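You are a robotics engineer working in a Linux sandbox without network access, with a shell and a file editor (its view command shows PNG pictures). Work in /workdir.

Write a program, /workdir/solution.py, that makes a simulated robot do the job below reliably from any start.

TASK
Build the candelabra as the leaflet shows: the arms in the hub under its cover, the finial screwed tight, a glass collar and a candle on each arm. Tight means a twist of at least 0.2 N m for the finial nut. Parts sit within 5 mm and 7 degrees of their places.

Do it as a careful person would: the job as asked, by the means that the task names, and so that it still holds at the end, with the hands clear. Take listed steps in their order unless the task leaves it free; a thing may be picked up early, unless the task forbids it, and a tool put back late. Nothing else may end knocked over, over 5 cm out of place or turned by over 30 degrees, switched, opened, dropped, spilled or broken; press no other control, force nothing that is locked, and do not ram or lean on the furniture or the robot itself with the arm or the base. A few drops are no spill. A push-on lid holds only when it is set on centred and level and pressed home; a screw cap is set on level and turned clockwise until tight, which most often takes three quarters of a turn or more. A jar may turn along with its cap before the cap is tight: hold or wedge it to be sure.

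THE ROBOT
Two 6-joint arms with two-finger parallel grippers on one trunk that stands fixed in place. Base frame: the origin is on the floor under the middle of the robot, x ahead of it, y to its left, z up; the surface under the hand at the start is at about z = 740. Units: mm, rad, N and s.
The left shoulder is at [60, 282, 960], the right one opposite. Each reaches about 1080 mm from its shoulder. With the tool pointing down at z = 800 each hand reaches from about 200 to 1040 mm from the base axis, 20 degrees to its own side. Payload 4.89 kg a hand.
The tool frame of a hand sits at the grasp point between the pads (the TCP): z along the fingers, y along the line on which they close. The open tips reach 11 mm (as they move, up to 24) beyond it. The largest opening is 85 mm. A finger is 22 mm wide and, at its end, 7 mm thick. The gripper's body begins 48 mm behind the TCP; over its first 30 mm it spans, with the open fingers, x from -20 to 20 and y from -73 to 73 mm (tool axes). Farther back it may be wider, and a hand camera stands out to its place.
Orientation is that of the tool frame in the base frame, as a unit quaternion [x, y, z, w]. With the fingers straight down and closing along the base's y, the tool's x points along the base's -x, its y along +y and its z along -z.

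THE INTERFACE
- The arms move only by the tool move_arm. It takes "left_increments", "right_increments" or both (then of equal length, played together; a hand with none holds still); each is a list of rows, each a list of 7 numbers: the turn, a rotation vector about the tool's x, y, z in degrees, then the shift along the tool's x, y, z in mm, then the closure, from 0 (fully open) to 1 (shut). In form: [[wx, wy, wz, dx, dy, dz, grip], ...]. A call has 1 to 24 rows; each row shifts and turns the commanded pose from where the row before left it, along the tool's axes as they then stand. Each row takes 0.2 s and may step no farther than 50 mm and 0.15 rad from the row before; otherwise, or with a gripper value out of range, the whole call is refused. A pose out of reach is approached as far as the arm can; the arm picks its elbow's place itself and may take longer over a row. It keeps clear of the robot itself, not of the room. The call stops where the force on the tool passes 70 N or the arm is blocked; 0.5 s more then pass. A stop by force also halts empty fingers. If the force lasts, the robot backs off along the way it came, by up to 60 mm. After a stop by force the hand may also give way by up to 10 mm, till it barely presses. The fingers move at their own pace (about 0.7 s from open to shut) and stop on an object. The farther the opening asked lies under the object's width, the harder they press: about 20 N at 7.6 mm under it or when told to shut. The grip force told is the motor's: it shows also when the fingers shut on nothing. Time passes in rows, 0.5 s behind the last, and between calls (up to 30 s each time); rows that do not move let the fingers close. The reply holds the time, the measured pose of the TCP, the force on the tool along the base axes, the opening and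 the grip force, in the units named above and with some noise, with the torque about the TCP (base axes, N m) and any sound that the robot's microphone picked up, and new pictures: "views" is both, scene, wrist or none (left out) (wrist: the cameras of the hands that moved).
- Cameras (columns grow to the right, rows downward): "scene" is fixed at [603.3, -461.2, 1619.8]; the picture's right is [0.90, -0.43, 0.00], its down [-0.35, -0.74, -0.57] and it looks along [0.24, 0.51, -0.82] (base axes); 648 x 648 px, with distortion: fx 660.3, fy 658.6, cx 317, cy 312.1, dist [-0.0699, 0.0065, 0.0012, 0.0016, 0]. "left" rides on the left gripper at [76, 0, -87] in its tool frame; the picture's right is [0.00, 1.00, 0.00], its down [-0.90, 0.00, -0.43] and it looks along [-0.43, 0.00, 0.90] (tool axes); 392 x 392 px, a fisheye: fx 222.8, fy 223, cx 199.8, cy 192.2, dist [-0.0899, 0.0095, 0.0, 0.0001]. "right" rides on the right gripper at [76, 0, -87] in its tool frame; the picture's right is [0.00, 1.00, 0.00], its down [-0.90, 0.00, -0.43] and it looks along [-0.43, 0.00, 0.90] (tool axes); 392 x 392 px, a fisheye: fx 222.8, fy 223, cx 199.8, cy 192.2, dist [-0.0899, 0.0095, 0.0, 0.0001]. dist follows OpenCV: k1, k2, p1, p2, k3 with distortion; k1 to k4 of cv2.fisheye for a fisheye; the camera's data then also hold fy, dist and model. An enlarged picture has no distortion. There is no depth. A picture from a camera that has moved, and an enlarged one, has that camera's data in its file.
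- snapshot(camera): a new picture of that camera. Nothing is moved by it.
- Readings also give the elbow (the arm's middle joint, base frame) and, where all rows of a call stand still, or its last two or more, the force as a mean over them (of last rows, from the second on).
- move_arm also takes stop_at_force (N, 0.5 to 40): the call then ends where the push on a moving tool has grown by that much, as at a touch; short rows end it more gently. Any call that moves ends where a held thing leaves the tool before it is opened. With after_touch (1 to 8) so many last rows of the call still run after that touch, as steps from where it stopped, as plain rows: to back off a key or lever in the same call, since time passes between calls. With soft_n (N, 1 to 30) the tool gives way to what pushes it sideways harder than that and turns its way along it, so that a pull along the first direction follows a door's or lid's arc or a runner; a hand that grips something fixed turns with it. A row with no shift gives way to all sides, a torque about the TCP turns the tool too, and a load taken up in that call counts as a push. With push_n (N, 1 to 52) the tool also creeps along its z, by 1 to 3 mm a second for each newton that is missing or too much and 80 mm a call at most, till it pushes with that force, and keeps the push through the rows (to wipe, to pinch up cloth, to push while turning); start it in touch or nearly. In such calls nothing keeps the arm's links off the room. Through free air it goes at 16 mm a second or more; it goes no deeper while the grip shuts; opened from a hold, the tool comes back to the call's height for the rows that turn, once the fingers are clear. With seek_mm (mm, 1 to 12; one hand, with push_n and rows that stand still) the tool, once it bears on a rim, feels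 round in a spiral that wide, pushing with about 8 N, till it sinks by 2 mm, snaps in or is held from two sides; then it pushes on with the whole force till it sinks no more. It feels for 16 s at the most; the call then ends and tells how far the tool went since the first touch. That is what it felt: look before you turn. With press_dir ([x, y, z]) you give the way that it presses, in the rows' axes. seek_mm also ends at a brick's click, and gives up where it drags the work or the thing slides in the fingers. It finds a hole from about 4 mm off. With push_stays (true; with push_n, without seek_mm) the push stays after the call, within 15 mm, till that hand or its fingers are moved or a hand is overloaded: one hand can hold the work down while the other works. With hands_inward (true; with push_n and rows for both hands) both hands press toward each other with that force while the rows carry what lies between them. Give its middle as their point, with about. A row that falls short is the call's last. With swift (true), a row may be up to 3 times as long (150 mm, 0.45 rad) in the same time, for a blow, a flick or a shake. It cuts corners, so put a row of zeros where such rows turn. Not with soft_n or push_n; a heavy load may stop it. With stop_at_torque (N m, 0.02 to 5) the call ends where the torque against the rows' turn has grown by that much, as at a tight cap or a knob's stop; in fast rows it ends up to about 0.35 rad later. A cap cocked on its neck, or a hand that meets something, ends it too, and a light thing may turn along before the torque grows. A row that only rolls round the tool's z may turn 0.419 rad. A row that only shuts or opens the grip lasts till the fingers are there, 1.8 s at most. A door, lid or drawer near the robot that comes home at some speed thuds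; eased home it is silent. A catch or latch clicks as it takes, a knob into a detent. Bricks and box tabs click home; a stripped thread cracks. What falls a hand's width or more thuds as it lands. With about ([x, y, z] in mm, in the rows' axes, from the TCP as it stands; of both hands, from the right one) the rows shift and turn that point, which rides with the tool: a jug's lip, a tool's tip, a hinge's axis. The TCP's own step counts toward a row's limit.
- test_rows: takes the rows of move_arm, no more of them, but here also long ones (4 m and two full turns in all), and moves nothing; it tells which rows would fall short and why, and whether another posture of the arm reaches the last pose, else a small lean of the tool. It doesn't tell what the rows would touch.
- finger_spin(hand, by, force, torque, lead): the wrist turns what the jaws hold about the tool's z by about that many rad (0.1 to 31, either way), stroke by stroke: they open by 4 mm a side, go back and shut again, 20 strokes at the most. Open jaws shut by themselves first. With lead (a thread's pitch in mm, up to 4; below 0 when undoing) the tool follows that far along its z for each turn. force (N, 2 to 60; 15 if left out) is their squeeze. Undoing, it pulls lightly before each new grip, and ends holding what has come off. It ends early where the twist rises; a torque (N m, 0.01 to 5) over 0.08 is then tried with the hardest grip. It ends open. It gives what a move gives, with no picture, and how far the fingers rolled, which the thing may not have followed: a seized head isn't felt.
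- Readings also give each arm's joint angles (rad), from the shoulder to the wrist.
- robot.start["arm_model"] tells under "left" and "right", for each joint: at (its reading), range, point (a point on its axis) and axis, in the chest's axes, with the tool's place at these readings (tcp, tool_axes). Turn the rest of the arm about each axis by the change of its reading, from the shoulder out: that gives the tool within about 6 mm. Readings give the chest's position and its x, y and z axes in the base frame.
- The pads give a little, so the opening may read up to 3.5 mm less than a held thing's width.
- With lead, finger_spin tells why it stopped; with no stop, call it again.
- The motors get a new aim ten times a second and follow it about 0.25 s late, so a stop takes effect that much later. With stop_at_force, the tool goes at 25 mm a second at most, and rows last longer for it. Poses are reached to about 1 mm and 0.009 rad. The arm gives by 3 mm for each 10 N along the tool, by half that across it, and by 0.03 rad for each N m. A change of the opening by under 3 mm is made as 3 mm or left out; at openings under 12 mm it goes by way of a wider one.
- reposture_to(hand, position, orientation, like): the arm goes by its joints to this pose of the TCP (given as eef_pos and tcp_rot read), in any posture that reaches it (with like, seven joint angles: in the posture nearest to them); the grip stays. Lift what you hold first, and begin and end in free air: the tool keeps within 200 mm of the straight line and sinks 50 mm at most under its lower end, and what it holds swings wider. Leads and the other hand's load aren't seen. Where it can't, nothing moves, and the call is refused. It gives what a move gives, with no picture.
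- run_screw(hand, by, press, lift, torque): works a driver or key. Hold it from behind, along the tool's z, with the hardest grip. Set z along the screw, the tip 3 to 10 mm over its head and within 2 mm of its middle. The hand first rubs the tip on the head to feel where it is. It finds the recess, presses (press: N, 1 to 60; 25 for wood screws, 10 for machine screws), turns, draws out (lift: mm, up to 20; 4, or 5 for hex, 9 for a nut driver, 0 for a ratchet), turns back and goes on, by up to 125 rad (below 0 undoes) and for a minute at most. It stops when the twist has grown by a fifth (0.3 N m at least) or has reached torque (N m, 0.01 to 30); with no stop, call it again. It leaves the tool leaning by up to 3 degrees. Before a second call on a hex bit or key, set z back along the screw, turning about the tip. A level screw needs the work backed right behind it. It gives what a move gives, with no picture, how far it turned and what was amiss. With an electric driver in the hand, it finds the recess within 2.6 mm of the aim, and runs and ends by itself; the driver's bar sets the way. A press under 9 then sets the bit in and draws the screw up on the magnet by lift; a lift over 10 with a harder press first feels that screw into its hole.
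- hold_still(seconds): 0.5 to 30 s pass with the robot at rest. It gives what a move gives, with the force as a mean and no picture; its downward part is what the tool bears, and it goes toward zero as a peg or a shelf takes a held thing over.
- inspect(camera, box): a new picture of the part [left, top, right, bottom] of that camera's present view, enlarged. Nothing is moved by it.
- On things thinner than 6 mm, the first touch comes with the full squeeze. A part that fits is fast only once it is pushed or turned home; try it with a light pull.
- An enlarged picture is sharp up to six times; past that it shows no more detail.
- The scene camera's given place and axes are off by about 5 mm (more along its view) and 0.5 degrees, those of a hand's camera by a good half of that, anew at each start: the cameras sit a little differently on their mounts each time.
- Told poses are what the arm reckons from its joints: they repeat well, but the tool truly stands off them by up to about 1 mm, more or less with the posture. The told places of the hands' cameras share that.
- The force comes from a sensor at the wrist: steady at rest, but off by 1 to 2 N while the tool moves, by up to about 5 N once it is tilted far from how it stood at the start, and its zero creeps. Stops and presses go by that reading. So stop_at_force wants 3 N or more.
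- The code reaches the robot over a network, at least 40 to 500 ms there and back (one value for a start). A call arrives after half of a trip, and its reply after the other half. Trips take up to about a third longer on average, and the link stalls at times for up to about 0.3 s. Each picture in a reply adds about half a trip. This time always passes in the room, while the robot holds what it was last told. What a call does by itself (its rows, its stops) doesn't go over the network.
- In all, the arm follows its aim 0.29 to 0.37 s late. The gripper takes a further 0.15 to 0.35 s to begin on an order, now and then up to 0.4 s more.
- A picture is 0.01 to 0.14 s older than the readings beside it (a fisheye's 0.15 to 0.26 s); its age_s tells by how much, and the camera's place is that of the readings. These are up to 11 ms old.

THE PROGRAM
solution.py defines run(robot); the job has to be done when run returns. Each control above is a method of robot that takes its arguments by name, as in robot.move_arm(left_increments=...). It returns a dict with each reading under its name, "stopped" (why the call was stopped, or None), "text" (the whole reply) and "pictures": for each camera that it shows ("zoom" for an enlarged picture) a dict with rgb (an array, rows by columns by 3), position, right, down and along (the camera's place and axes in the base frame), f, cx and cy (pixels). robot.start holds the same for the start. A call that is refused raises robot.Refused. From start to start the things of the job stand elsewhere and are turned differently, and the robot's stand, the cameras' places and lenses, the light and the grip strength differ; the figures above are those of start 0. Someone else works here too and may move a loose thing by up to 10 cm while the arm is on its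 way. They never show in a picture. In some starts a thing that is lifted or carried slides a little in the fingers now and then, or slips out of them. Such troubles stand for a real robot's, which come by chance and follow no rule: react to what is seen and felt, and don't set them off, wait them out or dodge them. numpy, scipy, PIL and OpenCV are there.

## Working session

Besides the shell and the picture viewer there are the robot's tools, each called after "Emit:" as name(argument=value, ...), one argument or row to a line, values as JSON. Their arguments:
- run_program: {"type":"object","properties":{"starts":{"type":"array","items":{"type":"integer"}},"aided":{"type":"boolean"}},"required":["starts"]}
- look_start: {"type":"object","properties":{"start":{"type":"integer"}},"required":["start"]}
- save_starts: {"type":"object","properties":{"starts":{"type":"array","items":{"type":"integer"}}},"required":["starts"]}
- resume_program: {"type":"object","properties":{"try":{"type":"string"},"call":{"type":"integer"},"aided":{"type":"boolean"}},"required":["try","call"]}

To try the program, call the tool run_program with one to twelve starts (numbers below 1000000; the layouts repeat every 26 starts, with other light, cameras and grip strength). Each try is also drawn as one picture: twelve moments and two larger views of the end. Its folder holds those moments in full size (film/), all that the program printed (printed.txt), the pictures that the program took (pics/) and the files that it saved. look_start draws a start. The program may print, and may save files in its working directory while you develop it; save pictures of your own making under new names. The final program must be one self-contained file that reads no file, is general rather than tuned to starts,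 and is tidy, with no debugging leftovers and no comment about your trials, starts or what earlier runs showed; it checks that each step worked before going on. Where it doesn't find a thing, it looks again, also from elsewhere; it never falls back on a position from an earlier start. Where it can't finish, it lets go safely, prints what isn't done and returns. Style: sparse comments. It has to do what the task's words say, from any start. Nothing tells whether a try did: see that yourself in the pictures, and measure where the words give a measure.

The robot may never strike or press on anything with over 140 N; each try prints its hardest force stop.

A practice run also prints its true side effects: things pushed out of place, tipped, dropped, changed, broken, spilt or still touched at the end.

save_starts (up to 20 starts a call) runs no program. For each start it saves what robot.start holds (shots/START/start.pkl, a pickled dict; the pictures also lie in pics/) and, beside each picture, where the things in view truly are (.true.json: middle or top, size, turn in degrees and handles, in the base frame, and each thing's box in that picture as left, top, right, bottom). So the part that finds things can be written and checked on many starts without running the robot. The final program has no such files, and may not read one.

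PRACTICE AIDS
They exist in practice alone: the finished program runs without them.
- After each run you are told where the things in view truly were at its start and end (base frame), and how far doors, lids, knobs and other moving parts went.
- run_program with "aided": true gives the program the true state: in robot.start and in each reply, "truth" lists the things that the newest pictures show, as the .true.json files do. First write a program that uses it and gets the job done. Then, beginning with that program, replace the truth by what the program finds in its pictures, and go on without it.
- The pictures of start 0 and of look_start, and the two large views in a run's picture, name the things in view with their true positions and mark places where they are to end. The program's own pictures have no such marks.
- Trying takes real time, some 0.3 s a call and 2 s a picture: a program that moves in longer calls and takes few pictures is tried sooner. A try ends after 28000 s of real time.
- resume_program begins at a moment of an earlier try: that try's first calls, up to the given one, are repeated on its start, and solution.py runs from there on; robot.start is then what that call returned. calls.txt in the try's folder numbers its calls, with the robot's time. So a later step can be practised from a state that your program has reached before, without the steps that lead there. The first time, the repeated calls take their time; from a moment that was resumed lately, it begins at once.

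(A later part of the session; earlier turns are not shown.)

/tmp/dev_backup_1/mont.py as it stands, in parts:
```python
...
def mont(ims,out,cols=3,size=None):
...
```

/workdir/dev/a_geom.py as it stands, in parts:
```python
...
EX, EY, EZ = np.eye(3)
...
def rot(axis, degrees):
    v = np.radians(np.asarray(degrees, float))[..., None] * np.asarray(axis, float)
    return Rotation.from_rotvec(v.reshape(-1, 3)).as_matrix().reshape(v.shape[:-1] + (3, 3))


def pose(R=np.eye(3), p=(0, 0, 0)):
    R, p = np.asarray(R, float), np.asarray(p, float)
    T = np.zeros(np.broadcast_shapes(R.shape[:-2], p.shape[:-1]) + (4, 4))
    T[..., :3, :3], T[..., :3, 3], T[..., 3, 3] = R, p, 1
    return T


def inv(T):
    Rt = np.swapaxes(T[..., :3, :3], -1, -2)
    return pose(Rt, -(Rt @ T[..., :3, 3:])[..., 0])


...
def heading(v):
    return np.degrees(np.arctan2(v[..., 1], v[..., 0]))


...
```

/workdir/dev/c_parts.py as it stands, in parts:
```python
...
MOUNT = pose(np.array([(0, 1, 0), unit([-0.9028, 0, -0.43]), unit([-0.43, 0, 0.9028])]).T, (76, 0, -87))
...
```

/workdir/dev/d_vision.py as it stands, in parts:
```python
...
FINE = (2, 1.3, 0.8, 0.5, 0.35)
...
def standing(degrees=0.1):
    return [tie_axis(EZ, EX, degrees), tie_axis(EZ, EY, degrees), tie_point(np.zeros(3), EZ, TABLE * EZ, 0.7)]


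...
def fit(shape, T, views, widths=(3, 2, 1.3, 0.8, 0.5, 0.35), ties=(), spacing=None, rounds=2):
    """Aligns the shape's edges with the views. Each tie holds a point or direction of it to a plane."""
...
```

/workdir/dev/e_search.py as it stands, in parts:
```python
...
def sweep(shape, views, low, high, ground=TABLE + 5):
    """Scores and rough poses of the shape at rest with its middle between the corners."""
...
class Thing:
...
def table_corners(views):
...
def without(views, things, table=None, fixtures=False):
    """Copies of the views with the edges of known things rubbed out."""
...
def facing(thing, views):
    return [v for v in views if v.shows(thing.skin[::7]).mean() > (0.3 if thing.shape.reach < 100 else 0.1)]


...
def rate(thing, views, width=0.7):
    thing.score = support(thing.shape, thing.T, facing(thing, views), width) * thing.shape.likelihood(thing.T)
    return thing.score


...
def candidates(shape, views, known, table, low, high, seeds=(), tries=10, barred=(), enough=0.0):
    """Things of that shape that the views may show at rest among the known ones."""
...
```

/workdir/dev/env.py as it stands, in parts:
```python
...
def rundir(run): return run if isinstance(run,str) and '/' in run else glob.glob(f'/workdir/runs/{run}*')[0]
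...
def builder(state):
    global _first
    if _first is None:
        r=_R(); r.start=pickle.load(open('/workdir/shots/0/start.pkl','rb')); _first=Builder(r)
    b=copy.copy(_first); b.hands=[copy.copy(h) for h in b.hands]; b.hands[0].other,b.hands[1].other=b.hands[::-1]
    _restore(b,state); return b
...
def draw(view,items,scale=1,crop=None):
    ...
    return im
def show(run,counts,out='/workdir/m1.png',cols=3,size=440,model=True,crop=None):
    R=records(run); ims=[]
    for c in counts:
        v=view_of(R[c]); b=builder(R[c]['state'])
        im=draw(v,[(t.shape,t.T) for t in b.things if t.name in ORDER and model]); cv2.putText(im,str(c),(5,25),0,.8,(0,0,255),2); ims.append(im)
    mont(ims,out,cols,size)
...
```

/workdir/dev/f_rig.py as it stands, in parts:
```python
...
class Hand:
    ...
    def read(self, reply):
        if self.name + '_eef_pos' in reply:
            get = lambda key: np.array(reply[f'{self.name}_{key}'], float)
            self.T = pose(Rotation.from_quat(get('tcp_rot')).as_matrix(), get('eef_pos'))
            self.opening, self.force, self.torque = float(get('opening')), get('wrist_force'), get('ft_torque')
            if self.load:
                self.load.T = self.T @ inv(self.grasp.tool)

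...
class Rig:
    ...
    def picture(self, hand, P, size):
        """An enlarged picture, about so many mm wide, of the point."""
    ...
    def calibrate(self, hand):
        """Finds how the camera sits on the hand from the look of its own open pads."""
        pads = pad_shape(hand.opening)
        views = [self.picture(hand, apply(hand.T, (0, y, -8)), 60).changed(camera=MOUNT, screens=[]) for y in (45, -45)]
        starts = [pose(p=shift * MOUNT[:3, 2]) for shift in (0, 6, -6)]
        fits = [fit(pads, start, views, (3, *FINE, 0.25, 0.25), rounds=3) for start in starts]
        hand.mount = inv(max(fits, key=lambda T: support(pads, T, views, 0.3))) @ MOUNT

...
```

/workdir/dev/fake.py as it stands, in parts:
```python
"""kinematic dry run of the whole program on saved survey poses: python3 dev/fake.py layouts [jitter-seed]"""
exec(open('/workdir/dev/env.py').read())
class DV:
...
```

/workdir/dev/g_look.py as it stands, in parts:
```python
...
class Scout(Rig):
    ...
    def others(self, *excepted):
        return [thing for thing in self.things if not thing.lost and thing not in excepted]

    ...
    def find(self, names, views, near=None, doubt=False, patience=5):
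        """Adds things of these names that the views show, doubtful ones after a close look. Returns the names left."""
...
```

Emit:
run_program(
  starts=[13,14,15,16,17,18,19,20,21,22,23,24],
)

```text
start 13: the program ran to its end; ended at 62 s after 41 calls; force stops 0; side effects: none; picture: runs/029_start13/film.png
truly, at the start (base frame, mm): candelabra foot middle [896.0, 114.0, 821.0], turned 173.0 degrees; glass bead middle [721.0, 417.0, 771.0], turned -50.0 degrees; hub cover middle [698.0, -40.0, 759.0], turned -52.0 degrees; arm hub middle [857.0, 393.0, 769.0], turned -179.0 degrees; candelabra arm middle [697.0, 541.0, 777.0], turned -85.0 degrees; glass collar middle [731.0, -287.0, 755.0], turned 119.0 degrees; short candle middle [895.0, -80.0, 795.0], turned -90.0 degrees; candelabra arm middle [803.0, 502.0, 771.0], turned -119.0 degrees; glass collar middle [810.0, -155.0, 758.0], turned -90.0 degrees; short candle middle [895.0, -155.0, 795.0], turned -90.0 degrees; candelabra arm middle [1012.0, 526.0, 753.0], turned 106.0 degrees; glass collar middle [810.0, -240.0, 758.0], turned -90.0 degrees; short candle middle [895.0, -230.0, 795.0], turned -90.0 degrees; finial nut middle [799.0, -4.0, 750.0], turned 113.0 degrees; parts board middle [825.0, 429.0, 754.0], turned -85.0 degrees; parts board middle [810.0, -155.0, 752.0], turned -90.0 degrees
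truly, at the end (base frame, mm): candelabra foot middle [896.0, 114.0, 821.0], turned 173.0 degrees; glass bead middle [721.0, 417.0, 771.0], turned -50.0 degrees; hub cover middle [698.0, -40.0, 759.0], turned -52.0 degrees; arm hub middle [857.0, 393.0, 769.0], turned -179.0 degrees; candelabra arm middle [697.0, 541.0, 777.0], turned -85.0 degrees; glass collar middle [731.0, -287.0, 755.0], turned 119.0 degrees; short candle middle [895.0, -80.0, 795.0], turned -90.0 degrees; candelabra arm middle [803.0, 502.0, 771.0], turned -119.0 degrees; glass collar middle [810.0, -155.0, 758.0], turned -90.0 degrees; short candle middle [895.0, -155.0, 795.0], turned -90.0 degrees; candelabra arm middle [1012.0, 526.0, 753.0], turned 106.0 degrees; glass collar middle [810.0, -240.0, 758.0], turned -90.0 degrees; short candle middle [895.0, -230.0, 795.0], turned -90.0 degrees; finial nut middle [799.0, -4.0, 750.0], turned 113.0 degrees; parts board middle [825.0, 429.0, 754.0], turned -85.0 degrees
Stopped, as 'tray'. Not done: foot, bead, hub, arm, arm, arm, cover, finial, collar, collar, collar, candle, candle, candle.

start 14: the program ran to its end; ended at 1284 s after 524 calls; force stops 0; side effects: none; picture: runs/029_start14/film.png
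truly, at the start (base frame, mm): candelabra foot middle [870.0, 96.0, 821.0], turned -139.0 degrees; glass bead middle [896.0, 506.0, 771.0], turned 170.0 degrees; hub cover middle [658.0, -220.0, 759.0], turned 20.0 degrees; arm hub middle [883.0, 311.0, 767.0], turned -105.0 degrees; candelabra arm middle [727.0, 474.0, 784.0], turned -83.0 degrees; glass collar middle [776.0, -68.0, 758.0], turned -91.0 degrees; short candle middle [861.0, -79.0, 795.0], turned -91.0 degrees; candelabra arm middle [806.0, 484.0, 784.0], turned -83.0 degrees; glass collar middle [775.0, -153.0, 758.0], turned -91.0 degrees; short candle middle [860.0, -154.0, 795.0], turned -91.0 degrees; candelabra arm middle [620.0, 412.0, 750.0], turned -25.0 degrees; glass collar middle [774.0, -238.0, 758.0], turned -91.0 degrees; short candle middle [859.0, -229.0, 795.0], turned -91.0 degrees; finial nut middle [958.0, -249.0, 753.0], turned 133.0 degrees; parts board middle [775.0, -153.0, 752.0], turned -91.0 degrees
truly, at the end (base frame, mm): candelabra foot middle [686.0, 121.0, 821.0], turned -150.0 degrees; glass bead middle [687.0, 121.0, 803.0], turned 154.0 degrees; hub cover middle [686.0, 121.0, 878.0], turned 49.0 degrees; arm hub middle [686.0, 121.0, 847.0], turned -90.0 degrees; candelabra arm middle [752.0, 122.0, 861.0], turned 0.0 degrees; glass collar middle [637.0, 34.0, 874.0], turned -75.0 degrees; short candle middle [636.0, 33.0, 917.0], turned -63.0 degrees; candelabra arm middle [653.0, 178.0, 861.0], turned 120.0 degrees; glass collar middle [636.0, 207.0, 874.0], turned -60.0 degrees; short candle middle [635.0, 208.0, 917.0], turned -31.0 degrees; candelabra arm middle [654.0, 64.0, 861.0], turned -120.0 degrees; glass collar middle [786.0, 122.0, 874.0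], turned -90.0 degrees; short candle middle [787.0, 122.0, 917.0], turned -121.0 degrees; finial nut middle [686.0, 121.0, 910.0], turned -143.0 degrees; parts board middle [812.0, 433.0, 754.0], turned -83.0 degrees
The candelabra is built.

start 15: the program ran to its end; ended at 1284 s after 540 calls; force stops 0; side effects: none; picture: runs/029_start15/film.png
truly, at the start (base frame, mm): candelabra foot middle [884.0, 165.0, 821.0], turned 114.0 degrees; glass bead middle [677.0, 340.0, 764.0], turned -109.0 degrees; hub cover middle [671.0, -12.0, 756.0], turned -85.0 degrees; arm hub middle [857.0, 369.0, 766.0], turned 156.0 degrees; candelabra arm middle [648.0, 485.0, 758.0], turned -62.0 degrees; glass collar middle [788.0, 25.0, 755.0], turned 39.0 degrees; short candle middle [895.0, -30.0, 795.0], turned -90.0 degrees; candelabra arm middle [781.0, 545.0, 784.0], turned -80.0 degrees; glass collar middle [785.0, -112.0, 758.0], turned -176.0 degrees; short candle middle [895.0, -105.0, 795.0], turned -90.0 degrees; candelabra arm middle [961.0, 585.0, 753.0], turned 122.0 degrees; glass collar middle [810.0, -190.0, 758.0], turned -90.0 degrees; short candle middle [895.0, -180.0, 795.0], turned -90.0 degrees; finial nut middle [961.0, -221.0, 753.0], turned 119.0 degrees; parts board middle [790.0, 495.0, 754.0], turned -80.0 degrees; parts board middle [810.0, -105.0, 752.0], turned -90.0 degrees
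truly, at the end (base frame, mm): candelabra foot middle [685.0, 170.0, 821.0], turned 129.0 degrees; glass bead middle [686.0, 169.0, 803.0], turned -110.0 degrees; hub cover middle [685.0, 169.0, 878.0], turned -129.0 degrees; arm hub middle [686.0, 170.0, 847.0], turned 151.0 degrees; candelabra arm middle [651.0, 226.0, 861.0], turned 122.0 degrees; glass collar middle [633.0, 254.0, 874.0], turned 58.0 degrees; short candle middle [637.0, 81.0, 917.0], turned -75.0 degrees; candelabra arm middle [752.0, 172.0, 861.0], turned 1.0 degrees; glass collar middle [785.0, 173.0, 874.0], turned -162.0 degrees; short candle middle [633.0, 256.0, 917.0], turned -103.0 degrees; candelabra arm middle [654.0, 112.0, 861.0], turned -119.0 degrees; glass collar middle [637.0, 82.0, 874.0], turned -58.0 degrees; short candle middle [787.0, 173.0, 917.0], turned -99.0 degrees; finial nut middle [685.0, 170.0, 910.0], turned -130.0 degrees; parts board middle [790.0, 495.0, 754.0], turned -80.0 degrees
The candelabra is built.

start 16: the program ran to its end; ended at 1385 s after 596 calls; force stops 0; side effects: none; picture: runs/029_start16/film.png
truly, at the start (base frame, mm): candelabra foot middle [878.0, 111.0, 821.0], turned -140.0 degrees; glass bead middle [776.0, 246.0, 764.0], turned -19.0 degrees; hub cover middle [713.0, -62.0, 759.0], turned 135.0 degrees; arm hub middle [877.0, 297.0, 769.0], turned -131.0 degrees; candelabra arm middle [655.0, 459.0, 756.0], turned 140.0 degrees; glass collar middle [828.0, -51.0, 758.0], turned -27.0 degrees; short candle middle [906.0, -76.0, 795.0], turned -91.0 degrees; candelabra arm middle [798.0, 450.0, 761.0], turned 110.0 degrees; glass collar middle [819.0, -150.0, 758.0], turned -91.0 degrees; short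 candle middle [904.0, -151.0, 795.0], turned -91.0 degrees; candelabra arm middle [976.0, 572.0, 753.0], turned -34.0 degrees; glass collar middle [837.0, -257.0, 758.0], turned 4.0 degrees; short candle middle [903.0, -226.0, 795.0], turned -91.0 degrees; finial nut middle [663.0, -236.0, 753.0], turned -10.0 degrees; parts board middle [818.0, 414.0, 754.0], turned -92.0 degrees; parts board middle [819.0, -150.0, 752.0], turned -91.0 degrees
truly, at the end (base frame, mm): candelabra foot middle [686.0, 100.0, 821.0], turned -125.0 degrees; glass bead middle [686.0, 100.0, 803.0], turned -92.0 degrees; hub cover middle [685.0, 100.0, 878.0], turned 119.0 degrees; arm hub middle [685.0, 100.0, 847.0], turned -85.0 degrees; candelabra arm middle [751.0, 105.0, 861.0], turned 4.0 degrees; glass collar middle [628.0, 181.0, 874.0], turned -5.0 degrees; short candle middle [642.0, 9.0, 917.0], turned -101.0 degrees; candelabra arm middle [648.0, 154.0, 861.0], turned 125.0 degrees; glass collar middle [784.0, 107.0, 874.0], turned -40.0 degrees; short candle middle [628.0, 182.0, 917.0], turned -55.0 degrees; candelabra arm middle [657.0, 40.0, 861.0], turned -116.0 degrees; glass collar middle [642.0, 9.0, 874.0], turned 24.0 degrees; short candle middle [786.0, 107.0, 917.0], turned -115.0 degrees; finial nut middle [686.0, 100.0, 910.0], turned -145.0 degrees; parts board middle [818.0, 414.0, 754.0], turned -92.0 degrees
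Trying again, as the arm slipped out of the fingers.
The candelabra is built.

start 17: the program ran to its end; ended at 1198 s after 554 calls; force stops 0; side effects: none; picture: runs/029_start17/film.png
truly, at the start (base frame, mm): candelabra foot middle [857.0, 57.0, 821.0], turned -43.0 degrees; glass bead middle [955.0, 422.0, 763.0], turned 109.0 degrees; hub cover middle [737.0, -77.0, 759.0], turned 89.0 degrees; arm hub middle [890.0, 289.0, 769.0], turned -131.0 degrees; candelabra arm middle [625.0, 454.0, 750.0], turned -18.0 degrees; glass collar middle [679.0, -272.0, 758.0], turned -48.0 degrees; short candle middle [885.0, -132.0, 795.0], turned -102.0 degrees; candelabra arm middle [810.0, 416.0, 784.0], turned -90.0 degrees; glass collar middle [801.0, -194.0, 758.0], turned -29.0 degrees; short candle middle [870.0, -205.0, 795.0], turned -102.0 degrees; candelabra arm middle [756.0, 199.0, 753.0], turned 156.0 degrees; glass collar middle [778.0, -297.0, 758.0], turned -44.0 degrees; short candle middle [855.0, -279.0, 795.0], turned -102.0 degrees; finial nut middle [733.0, -157.0, 761.0], turned -25.0 degrees; parts board middle [787.0, -188.0, 752.0], turned -102.0 degrees; parts board middle [810.0, 365.0, 754.0], turned -90.0 degrees
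truly, at the end (base frame, mm): candelabra foot middle [688.0, 48.0, 821.0], turned -28.0 degrees; glass bead middle [688.0, 48.0, 803.0], turned 79.0 degrees; hub cover middle [688.0, 49.0, 878.0], turned 104.0 degrees; arm hub middle [688.0, 49.0, 847.0], turned 153.0 degrees; candelabra arm middle [652.0, 104.0, 861.0], turned 123.0 degrees; glass collar middle [788.0, 53.0, 874.0], turned -43.0 degrees; short candle middle [643.0, -42.0, 917.0], turned -87.0 degrees; candelabra arm middle [754.0, 52.0, 861.0], turned 3.0 degrees; glass collar middle [643.0, -41.0, 874.0], turned -11.0 degrees; short candle middle [633.0, 133.0, 917.0], turned -71.0 degrees; candelabra arm middle [658.0, -10.0, 861.0], turned -117.0 degrees; glass collar middle [633.0, 133.0, 874.0], turned -10.0 degrees; short candle middle [789.0, 53.0, 917.0], turned -98.0 degrees; finial nut middle [688.0, 48.0, 910.0], turned 175.0 degrees; parts board middle [810.0, 365.0, 754.0], turned -90.0 degrees
The candelabra is built.

start 18: the program ran to its end; ended at 1370 s after 561 calls; force stops 0; side effects: none; picture: runs/029_start18/film.png
truly, at the start (base frame, mm): candelabra foot middle [869.0, -32.0, 821.0], turned 111.0 degrees; glass bead middle [958.0, 337.0, 763.0], turned -77.0 degrees; hub cover middle [671.0, -308.0, 759.0], turned -56.0 degrees; arm hub middle [925.0, 201.0, 767.0], turned -42.0 degrees; candelabra arm middle [706.0, 193.0, 756.0], turned -43.0 degrees; glass collar middle [964.0, -333.0, 750.0], turned -17.0 degrees; short candle middle [866.0, -193.0, 795.0], turned -84.0 degrees; candelabra arm middle [728.0, 355.0, 761.0], turned -102.0 degrees; glass collar middle [789.0, -276.0, 758.0], turned -84.0 degrees; short candle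 middle [874.0, -267.0, 795.0], turned -84.0 degrees; candelabra arm middle [886.0, 377.0, 784.0], turned -92.0 degrees; glass collar middle [798.0, -361.0, 758.0], turned -84.0 degrees; short candle middle [882.0, -342.0, 795.0], turned -84.0 degrees; finial nut middle [737.0, -374.0, 761.0], turned 155.0 degrees; parts board middle [789.0, -276.0, 752.0], turned -84.0 degrees
truly, at the end (base frame, mm): candelabra foot middle [690.0, -49.0, 821.0], turned 131.0 degrees; glass bead middle [689.0, -49.0, 803.0], turned -108.0 degrees; hub cover middle [690.0, -49.0, 878.0], turned -43.0 degrees; arm hub middle [690.0, -49.0, 847.0], turned -89.0 degrees; candelabra arm middle [656.0, 7.0, 861.0], turned 121.0 degrees; glass collar middle [641.0, -137.0, 874.0], turned 14.0 degrees; short candle middle [791.0, -47.0, 917.0], turned -74.0 degrees; candelabra arm middle [658.0, -107.0, 861.0], turned -119.0 degrees; glass collar middle [789.0, -47.0, 874.0], turned -67.0 degrees; short candle middle [638.0, 36.0, 917.0], turned -58.0 degrees; candelabra arm middle [756.0, -48.0, 861.0], turned 1.0 degrees; glass collar middle [639.0, 36.0, 874.0], turned -52.0 degrees; short candle middle [641.0, -137.0, 917.0], turned -59.0 degrees; finial nut middle [690.0, -49.0, 910.0], turned -130.0 degrees; parts board middle [805.0, 328.0, 754.0], turned -92.0 degrees
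Trying again, as the hub is not where it was.
The candelabra is built.

start 19: the program ran to its end; ended at 1242 s after 543 calls; force stops 0; side effects: none; picture: runs/029_start19/film.png
truly, at the start (base frame, mm): candelabra foot middle [867.0, 251.0, 821.0], turned -118.0 degrees; glass bead middle [660.0, 428.0, 763.0], turned 126.0 degrees; hub cover middle [656.0, -143.0, 759.0], turned 101.0 degrees; arm hub middle [855.0, 483.0, 769.0], turned 76.0 degrees; candelabra arm middle [703.0, 631.0, 777.0], turned -33.0 degrees; glass collar middle [964.0, -145.0, 750.0], turned 86.0 degrees; short candle middle [874.0, -1.0, 795.0], turned -96.0 degrees; candelabra arm middle [809.0, 620.0, 777.0], turned -76.0 degrees; glass collar middle [791.0, -65.0, 758.0], turned -9.0 degrees; short candle middle [865.0, -76.0, 795.0], turned -96.0 degrees; candelabra arm middle [963.0, 534.0, 758.0], turned 20.0 degrees; glass collar middle [771.0, -151.0, 758.0], turned -96.0 degrees; short candle middle [857.0, -151.0, 795.0], turned -96.0 degrees; finial nut middle [643.0, 49.0, 750.0], turned 164.0 degrees; parts board middle [781.0, -67.0, 752.0], turned -96.0 degrees; parts board middle [822.0, 501.0, 754.0], turned -94.0 degrees
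truly, at the end (base frame, mm): candelabra foot middle [686.0, 230.0, 821.0], turned -103.0 degrees; glass bead middle [687.0, 230.0, 803.0], turned 110.0 degrees; hub cover middle [686.0, 230.0, 878.0], turned 131.0 degrees; arm hub middle [687.0, 230.0, 847.0], turned 32.0 degrees; candelabra arm middle [753.0, 231.0, 861.0], turned 1.0 degrees; glass collar middle [639.0, 141.0, 874.0], turned 118.0 degrees; short candle middle [639.0, 140.0, 917.0], turned -81.0 degrees; candelabra arm middle [652.0, 286.0, 861.0], turned 122.0 degrees; glass collar middle [633.0, 314.0, 874.0], turned 38.0 degrees; short candle middle [633.0, 315.0, 917.0], turned -27.0 degrees; candelabra arm middle [656.0, 171.0, 861.0], turned -118.0 degrees; glass collar middle [786.0, 232.0, 874.0], turned -64.0 degrees; short candle middle [787.0, 232.0, 917.0], turned -54.0 degrees; finial nut middle [686.0, 230.0, 910.0], turned 131.0 degrees; parts board middle [823.0, 501.0, 754.0], turned -94.0 degrees
The candelabra is built.

start 20: the program ran to its end; ended at 1252 s after 559 calls; force stops 0; side effects: none; picture: runs/029_start20/film.png
truly, at the start (base frame, mm): candelabra foot middle [880.0, 94.0, 821.0], turned -147.0 degrees; glass bead middle [700.0, 363.0, 771.0], turned 156.0 degrees; hub cover middle [734.0, -260.0, 759.0], turned 140.0 degrees; arm hub middle [814.0, 316.0, 769.0], turned 100.0 degrees; candelabra arm middle [707.0, 457.0, 758.0], turned -27.0 degrees; glass collar middle [705.0, -93.0, 757.0], turned -12.0 degrees; short candle middle [920.0, -95.0, 795.0], turned -96.0 degrees; candelabra arm middle [823.0, 464.0, 784.0], turned -95.0 degrees; glass collar middle [828.0, -162.0, 758.0], turned -96.0 degrees; short candle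 middle [913.0, -170.0, 795.0], turned -96.0 degrees; candelabra arm middle [885.0, 433.0, 761.0], turned 138.0 degrees; glass collar middle [820.0, -246.0, 758.0], turned -96.0 degrees; short candle middle [906.0, -244.0, 795.0], turned -96.0 degrees; finial nut middle [975.0, -164.0, 753.0], turned -54.0 degrees; parts board middle [828.0, -162.0, 752.0], turned -96.0 degrees
truly, at the end (base frame, mm): candelabra foot middle [687.0, 122.0, 821.0], turned -137.0 degrees; glass bead middle [688.0, 123.0, 803.0], turned 124.0 degrees; hub cover middle [688.0, 122.0, 878.0], turned 165.0 degrees; arm hub middle [688.0, 122.0, 847.0], turned 26.0 degrees; candelabra arm middle [658.0, 181.0, 861.0], turned 116.0 degrees; glass collar middle [787.0, 115.0, 874.0], turned -136.0 degrees; short candle middle [631.0, 39.0, 917.0], turned -94.0 degrees; candelabra arm middle [754.0, 118.0, 861.0], turned -4.0 degrees; glass collar middle [632.0, 39.0, 874.0], turned -70.0 degrees; short candle middle [643.0, 212.0, 917.0], turned -79.0 degrees; candelabra arm middle [651.0, 68.0, 861.0], turned -124.0 degrees; glass collar middle [644.0, 211.0, 874.0], turned -69.0 degrees; short candle middle [789.0, 115.0, 917.0], turned -101.0 degrees; finial nut middle [687.0, 122.0, 910.0], turned 118.0 degrees; parts board middle [821.0, 413.0, 754.0], turned -94.0 degrees
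The candelabra is built.

start 21: the program ran to its end; ended at 486 s after 280 calls; force stops 0; side effects: none; picture: runs/029_start21/film.png
truly, at the start (base frame, mm): candelabra foot middle [884.0, 90.0, 821.0], turned 83.0 degrees; glass bead middle [700.0, 368.0, 771.0], turned 44.0 degrees; hub cover middle [657.0, -86.0, 759.0], turned 16.0 degrees; arm hub middle [880.0, 320.0, 769.0], turned 51.0 degrees; candelabra arm middle [718.0, 499.0, 777.0], turned 24.0 degrees; glass collar middle [721.0, -282.0, 757.0], turned -27.0 degrees; short candle middle [862.0, -57.0, 795.0], turned -81.0 degrees; candelabra arm middle [828.0, 471.0, 784.0], turned -104.0 degrees; glass collar middle [790.0, -145.0, 758.0], turned -81.0 degrees; short candle middle [874.0, -131.0, 795.0], turned -81.0 degrees; candelabra arm middle [922.0, 402.0, 777.0], turned -174.0 degrees; glass collar middle [814.0, -223.0, 758.0], turned 134.0 degrees; short candle middle [886.0, -205.0, 795.0], turned -81.0 degrees; finial nut middle [787.0, -48.0, 761.0], turned -53.0 degrees; parts board middle [790.0, -145.0, 752.0], turned -81.0 degrees; parts board middle [815.0, 421.0, 754.0], turned -104.0 degrees
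truly, at the end (base frame, mm): candelabra foot middle [811.0, 106.0, 821.0], turned 78.0 degrees; glass bead middle [700.0, 368.0, 771.0], turned 44.0 degrees; hub cover middle [657.0, -86.0, 759.0], turned 16.0 degrees; arm hub middle [880.0, 320.0, 769.0], turned 51.0 degrees; candelabra arm middle [718.0, 499.0, 777.0], turned 24.0 degrees; glass collar middle [721.0, -282.0, 757.0], turned -27.0 degrees; short candle middle [862.0, -57.0, 795.0], turned -81.0 degrees; candelabra arm middle [828.0, 471.0, 784.0], turned -104.0 degrees; glass collar middle [790.0, -145.0, 758.0], turned -81.0 degrees; short candle middle [874.0, -131.0, 795.0], turned -81.0 degrees; candelabra arm middle [922.0, 402.0, 777.0], turned -174.0 degrees; glass collar middle [814.0, -223.0, 758.0], turned 134.0 degrees; short candle middle [886.0, -205.0, 795.0], turned -81.0 degrees; finial nut middle [787.0, -48.0, 761.0], turned -53.0 degrees; parts board middle [815.0, 421.0, 754.0], turned -104.0 degrees
Trying again, as the foot slipped out of the fingers.
Trying again, as the candelabra was not found.
Trying again, as the candelabra was not found.
Trying again, as the candelabra was not found.
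Trying again, as the candelabra was not found.
Trying again, as the candelabra was not found.
Trying again, as the candelabra was not found.
Trying again, as the candelabra was not found.
Trying again, as the candelabra was not found.
Trying again, as the candelabra was not found.
Stopped, as the candelabra was not found. Not done: bead, hub, arm, arm, arm, cover, finial, collar, collar, collar, candle, candle, candle.

start 22: the program ran to its end; ended at 1235 s after 522 calls; force stops 0; side effects: none; picture: runs/029_start22/film.png
truly, at the start (base frame, mm): candelabra foot middle [881.0, -5.0, 821.0], turned -12.0 degrees; glass bead middle [905.0, 284.0, 771.0], turned 172.0 degrees; hub cover middle [753.0, -164.0, 759.0], turned 99.0 degrees; arm hub middle [965.0, 335.0, 761.0], turned -168.0 degrees; candelabra arm middle [840.0, 235.0, 758.0], turned 71.0 degrees; glass collar middle [965.0, -206.0, 750.0], turned -148.0 degrees; short candle middle [878.0, -204.0, 795.0], turned -95.0 degrees; candelabra arm middle [777.0, 387.0, 784.0], turned -79.0 degrees; glass collar middle [786.0, -270.0, 758.0], turned -95.0 degrees; short candle middle [871.0, -278.0, 795.0], turned -95.0 degrees; candelabra arm middle [843.0, 437.0, 775.0], turned -61.0 degrees; glass collar middle [778.0, -355.0, 758.0], turned -95.0 degrees; short candle middle [864.0, -353.0, 795.0], turned -95.0 degrees; finial nut middle [651.0, -361.0, 761.0], turned 143.0 degrees; parts board middle [786.0, -270.0, 752.0], turned -95.0 degrees; parts board middle [787.0, 337.0, 754.0], turned -79.0 degrees
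truly, at the end (base frame, mm): candelabra foot middle [688.0, 38.0, 821.0], turned 3.0 degrees; glass bead middle [689.0, 38.0, 803.0], turned 158.0 degrees; hub cover middle [688.0, 38.0, 878.0], turned 114.0 degrees; arm hub middle [688.0, 39.0, 847.0], turned 150.0 degrees; candelabra arm middle [655.0, -18.0, 861.0], turned -121.0 degrees; glass collar middle [637.0, -46.0, 874.0], turned -163.0 degrees; short candle middle [636.0, -48.0, 917.0], turned -77.0 degrees; candelabra arm middle [754.0, 38.0, 861.0], turned -1.0 degrees; glass collar middle [639.0, 125.0, 874.0], turned -66.0 degrees; short candle middle [638.0, 127.0, 917.0], turned -61.0 degrees; candelabra arm middle [656.0, 96.0, 861.0], turned 120.0 degrees; glass collar middle [788.0, 37.0, 874.0], turned -65.0 degrees; short candle middle [789.0, 37.0, 917.0], turned -66.0 degrees; finial nut middle [688.0, 38.0, 910.0], turned 154.0 degrees; parts board middle [787.0, 337.0, 754.0], turned -79.0 degrees
The candelabra is built.

start 23: the program ran to its end; ended at 1225 s after 535 calls; force stops 0; side effects: none; picture: runs/029_start23/film.png
truly, at the start (base frame, mm): candelabra foot middle [834.0, 114.0, 821.0], turned 125.0 degrees; glass bead middle [957.0, 521.0, 763.0], turned 24.0 degrees; hub cover middle [707.0, -289.0, 756.0], turned -32.0 degrees; arm hub middle [932.0, 285.0, 767.0], turned 140.0 degrees; candelabra arm middle [771.0, 333.0, 761.0], turned 29.0 degrees; glass collar middle [704.0, -112.0, 758.0], turned 75.0 degrees; short candle middle [895.0, -80.0, 795.0], turned -90.0 degrees; candelabra arm middle [796.0, 426.0, 761.0], turned 41.0 degrees; glass collar middle [810.0, -155.0, 758.0], turned -90.0 degrees; short candle middle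 [895.0, -155.0, 795.0], turned -90.0 degrees; candelabra arm middle [890.0, 466.0, 784.0], turned -90.0 degrees; glass collar middle [823.0, -259.0, 758.0], turned 116.0 degrees; short candle middle [895.0, -230.0, 795.0], turned -90.0 degrees; finial nut middle [960.0, -156.0, 753.0], turned 132.0 degrees; parts board middle [810.0, 415.0, 754.0], turned -90.0 degrees; parts board middle [810.0, -155.0, 752.0], turned -90.0 degrees
truly, at the end (base frame, mm): candelabra foot middle [689.0, 100.0, 821.0], turned 113.0 degrees; glass bead middle [689.0, 100.0, 803.0], turned -21.0 degrees; hub cover middle [690.0, 100.0, 878.0], turned -3.0 degrees; arm hub middle [689.0, 100.0, 847.0], turned 152.0 degrees; candelabra arm middle [654.0, 156.0, 861.0], turned 122.0 degrees; glass collar middle [789.0, 103.0, 874.0], turned 92.0 degrees; short candle middle [790.0, 102.0, 917.0], turned -118.0 degrees; candelabra arm middle [658.0, 42.0, 861.0], turned -118.0 degrees; glass collar middle [635.0, 185.0, 874.0], turned -56.0 degrees; short candle middle [635.0, 185.0, 917.0], turned -73.0 degrees; candelabra arm middle [755.0, 102.0, 861.0], turned 2.0 degrees; glass collar middle [642.0, 12.0, 874.0], turned 133.0 degrees; short candle middle [642.0, 10.0, 917.0], turned -74.0 degrees; finial nut middle [689.0, 100.0, 910.0], turned -129.0 degrees; parts board middle [810.0, 415.0, 754.0], turned -90.0 degrees
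The candelabra is built.

start 24: the program ran to its end; ended at 1358 s after 534 calls; force stops 0; side effects: none; picture: runs/029_start24/film.png
truly, at the start (base frame, mm): candelabra foot middle [852.0, 206.0, 821.0], turned 94.0 degrees; glass bead middle [659.0, 453.0, 763.0], turned -163.0 degrees; hub cover middle [674.0, -175.0, 758.0], turned 142.0 degrees; arm hub middle [803.0, 398.0, 769.0], turned -1.0 degrees; candelabra arm middle [715.0, 595.0, 777.0], turned -147.0 degrees; glass collar middle [723.0, -8.0, 758.0], turned -54.0 degrees; short candle middle [898.0, -36.0, 795.0], turned -93.0 degrees; candelabra arm middle [817.0, 536.0, 784.0], turned -84.0 degrees; glass collar middle [809.0, -106.0, 758.0], turned -93.0 degrees; short candle middle [894.0, -110.0, 795.0], turned -93.0 degrees; candelabra arm middle [942.0, 542.0, 756.0], turned -20.0 degrees; glass collar middle [804.0, -190.0, 758.0], turned -93.0 degrees; short candle middle [889.0, -185.0, 795.0], turned -93.0 degrees; finial nut middle [939.0, -243.0, 753.0], turned -76.0 degrees; parts board middle [809.0, -106.0, 752.0], turned -93.0 degrees
truly, at the end (base frame, mm): candelabra foot middle [685.0, 201.0, 821.0], turned 108.0 degrees; glass bead middle [685.0, 201.0, 803.0], turned -178.0 degrees; hub cover middle [685.0, 200.0, 878.0], turned 68.0 degrees; arm hub middle [686.0, 200.0, 847.0], turned 32.0 degrees; candelabra arm middle [650.0, 256.0, 861.0], turned 123.0 degrees; glass collar middle [785.0, 205.0, 874.0], turned -36.0 degrees; short candle middle [639.0, 111.0, 917.0], turned -71.0 degrees; candelabra arm middle [752.0, 203.0, 861.0], turned 2.0 degrees; glass collar middle [639.0, 112.0, 874.0], turned -76.0 degrees; short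 candle middle [631.0, 284.0, 917.0], turned -120.0 degrees; candelabra arm middle [656.0, 142.0, 861.0], turned -118.0 degrees; glass collar middle [631.0, 284.0, 874.0], turned -62.0 degrees; short candle middle [787.0, 205.0, 917.0], turned -95.0 degrees; finial nut middle [685.0, 201.0, 910.0], turned -131.0 degrees; parts board middle [822.0, 485.0, 754.0], turned -84.0 degrees
The candelabra is built.
```

```bash
cd /workdir && cp solution.py dev/final_029.txt; ls runs/029_start13 runs/029_start13/pics | head -70; cat runs/029_start13/calls.txt | tail -12 | cut -c1-200; cat runs/029_start13/pics/$(ls runs/029_start13/pics | grep json | sed -n 8p)
```

```text
runs/029_start13:
calls.txt
film
film.png
pics
printed.txt
solution.py

runs/029_start13/pics:
000_left.json
000_left.png
000_right.json
000_right.png
000_scene.json
000_scene.png
003_zoom.json
003_zoom.png
004_zoom.json
004_zoom.png
005_zoom.json
005_zoom.png
006_zoom.json
006_zoom.png
010_zoom.json
010_zoom.png
011_zoom.json
011_zoom.png
015_zoom.json
015_zoom.png
016_zoom.json
016_zoom.png
021_zoom.json
021_zoom.png
022_zoom.json
022_zoom.png
023_zoom.json
023_zoom.png
024_zoom.json
024_zoom.png
027_zoom.json
027_zoom.png
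028_zoom.json
028_zoom.png
032_zoom.json
032_zoom.png
033_zoom.json
033_zoom.png
036_zoom.json
036_zoom.png
037_zoom.json
037_zoom.png
043_zoom.json
043_zoom.png
047_zoom.json
047_zoom.png
30 26.6 s move_arm
31 27.7 s hold_still
32 27.7 s inspect
33 27.8 s inspect
34 31.5 s move_arm
35 53.1 s move_arm
36 54.2 s hold_still
37 54.2 s inspect
38 57.8 s move_arm
39 58.8 s hold_still
40 58.9 s inspect
41 62.4 s move_arm
{"position": [676.0, 419.8, 1140.0], "right": [0.0026, 1.0, 0.0026], "down": [0.7748, -0.0037, 0.6323], "along": [0.6323, 0.0004, -0.7748], "f": 239.2, "cx": 200.6, "cy": 386.0, "age_s": 0.228}
```

View /workdir/runs/029_start13/film.png

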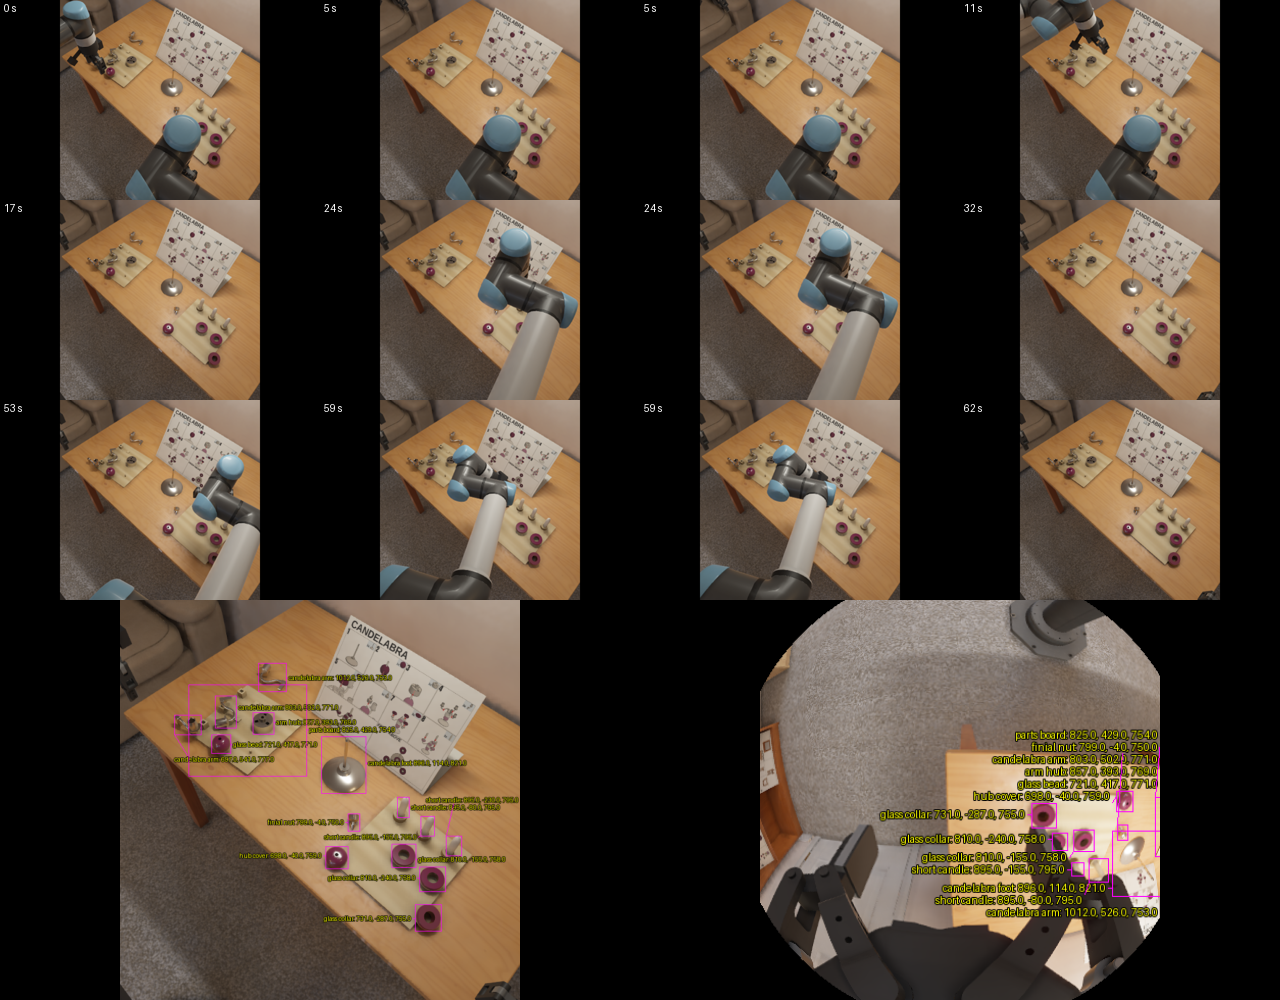

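```bash
cd /workdir && cat >> dev/env.py <<'E'
def survey_of(run):
    """the first survey of a run without logs, from its pictures"""
    fs=sorted(glob.glob(rundir(run)+'/pics/*_zoom.png'))[:18]; b=builder(dict(count=0,table=None,things=[],built=[],hands=[])); V=[]
    def load(f):
        j=json.load(open(f[:-4]+'.json')); j['rgb']=cv2.imread(f)[...,::-1].copy()
        R=Rotation.from_matrix(np.c_[j['right'],j['down'],j['along']]).as_matrix()
        return j,pose(R,j['position'])@inv(MOUNT)
    for hand,part in zip(b.hands,(fs[:8],fs[8:])):
        it=iter(part); hand.mount=MOUNT; hand.opening=85.1; hand.other.T=hand.other.home
        def call(control,**k):
            j,hand.T=load(next(it)); return {'pictures':{'zoom':j}}
        b.call=call; b.keep=lambda *a:None; hand.T=load(part[0])[1]
        b.calibrate(hand); V+=[b.picture(hand,np.array([800,0,740.]),375) for _ in part[2:]]
    b.table=table_corners(V)
    return b,V
E
cat > /tmp/a.py <<'E'
exec(open('/workdir/dev/env.py').read())
b,V=survey_of('029_start13'); print(b.table)
b.find(['leaflet'],V)
low,high=b.table+[(-5,20),(0,-20)]; W=without(V,b.others(),b.table)
for name in ('rack','tray'):
    sh=b.kit[name]; hits=sorted(sweep(sh,W,low,high),key=lambda h:-h[0])
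    print(name,[(round(float(s),3),np.round(T[:2,3]).tolist(),round(heading(T[:3,0]))) for s,T in hits[:6]])
    print([(np.round(t.middle).tolist(),round(rate(t,W),2)) for t in candidates(sh,W,b.others(),b.table,low,high,(),6)])
T=pose(rot(EZ,-90),(810,-155,740)); t=Thing(b.kit['tray'],T); t.T=fit(t.shape,T,facing(t,W),FINE,standing()); print(t.middle,rate(t,W))
mont([draw(v,[(t.shape,t.T)]) for v in V[6:12]],'/workdir/m1.png',3,440)
E
python3 /tmp/a.py
```

```text
[[ 604. -491.]
 [1040.  757.]]
found leaflet [1125.32 138.20 875.03] 0.15
rack [(0.286, [824.0, 429.0], -84), (0.117, [746.0, 423.0], -84), (0.104, [902.0, 435.0], -86), (0.103, [692.0, 477.0], -114), (0.099, [782.0, 426.0], -84), (0.098, [770.0, 426.0], -86)]
[([826.0, 430.0, 755.0], np.float64(0.33)), ([747.0, 423.0, 755.0], np.float64(0.18)), ([906.0, 437.0, 755.0], np.float64(0.13)), ([691.0, 478.0, 754.0], np.float64(0.03)), ([785.0, 426.0, 755.0], np.float64(0.08)), ([772.0, 425.0, 755.0], np.float64(0.09))]
tray [(0.154, [839.0, -144.0], -84), (0.128, [650.0, 513.0], -76), (0.125, [683.0, 534.0], -120), (0.124, [617.0, 501.0], -84), (0.122, [758.0, -147.0], -86), (0.121, [647.0, 465.0], -120)]
[([839.0, -144.0, 754.0], np.float64(0.08)), ([652.0, 513.0, 752.0], np.float64(0.02)), ([682.0, 532.0, 752.0], np.float64(0.03)), ([618.0, 503.0, 752.0], np.float64(0.03)), ([758.0, -151.0, 753.0], np.float64(0.04)), ([649.0, 466.0, 752.0], np.float64(0.03))]
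[ 811.3  -154.4   752.82] 0.04023031733122298
```

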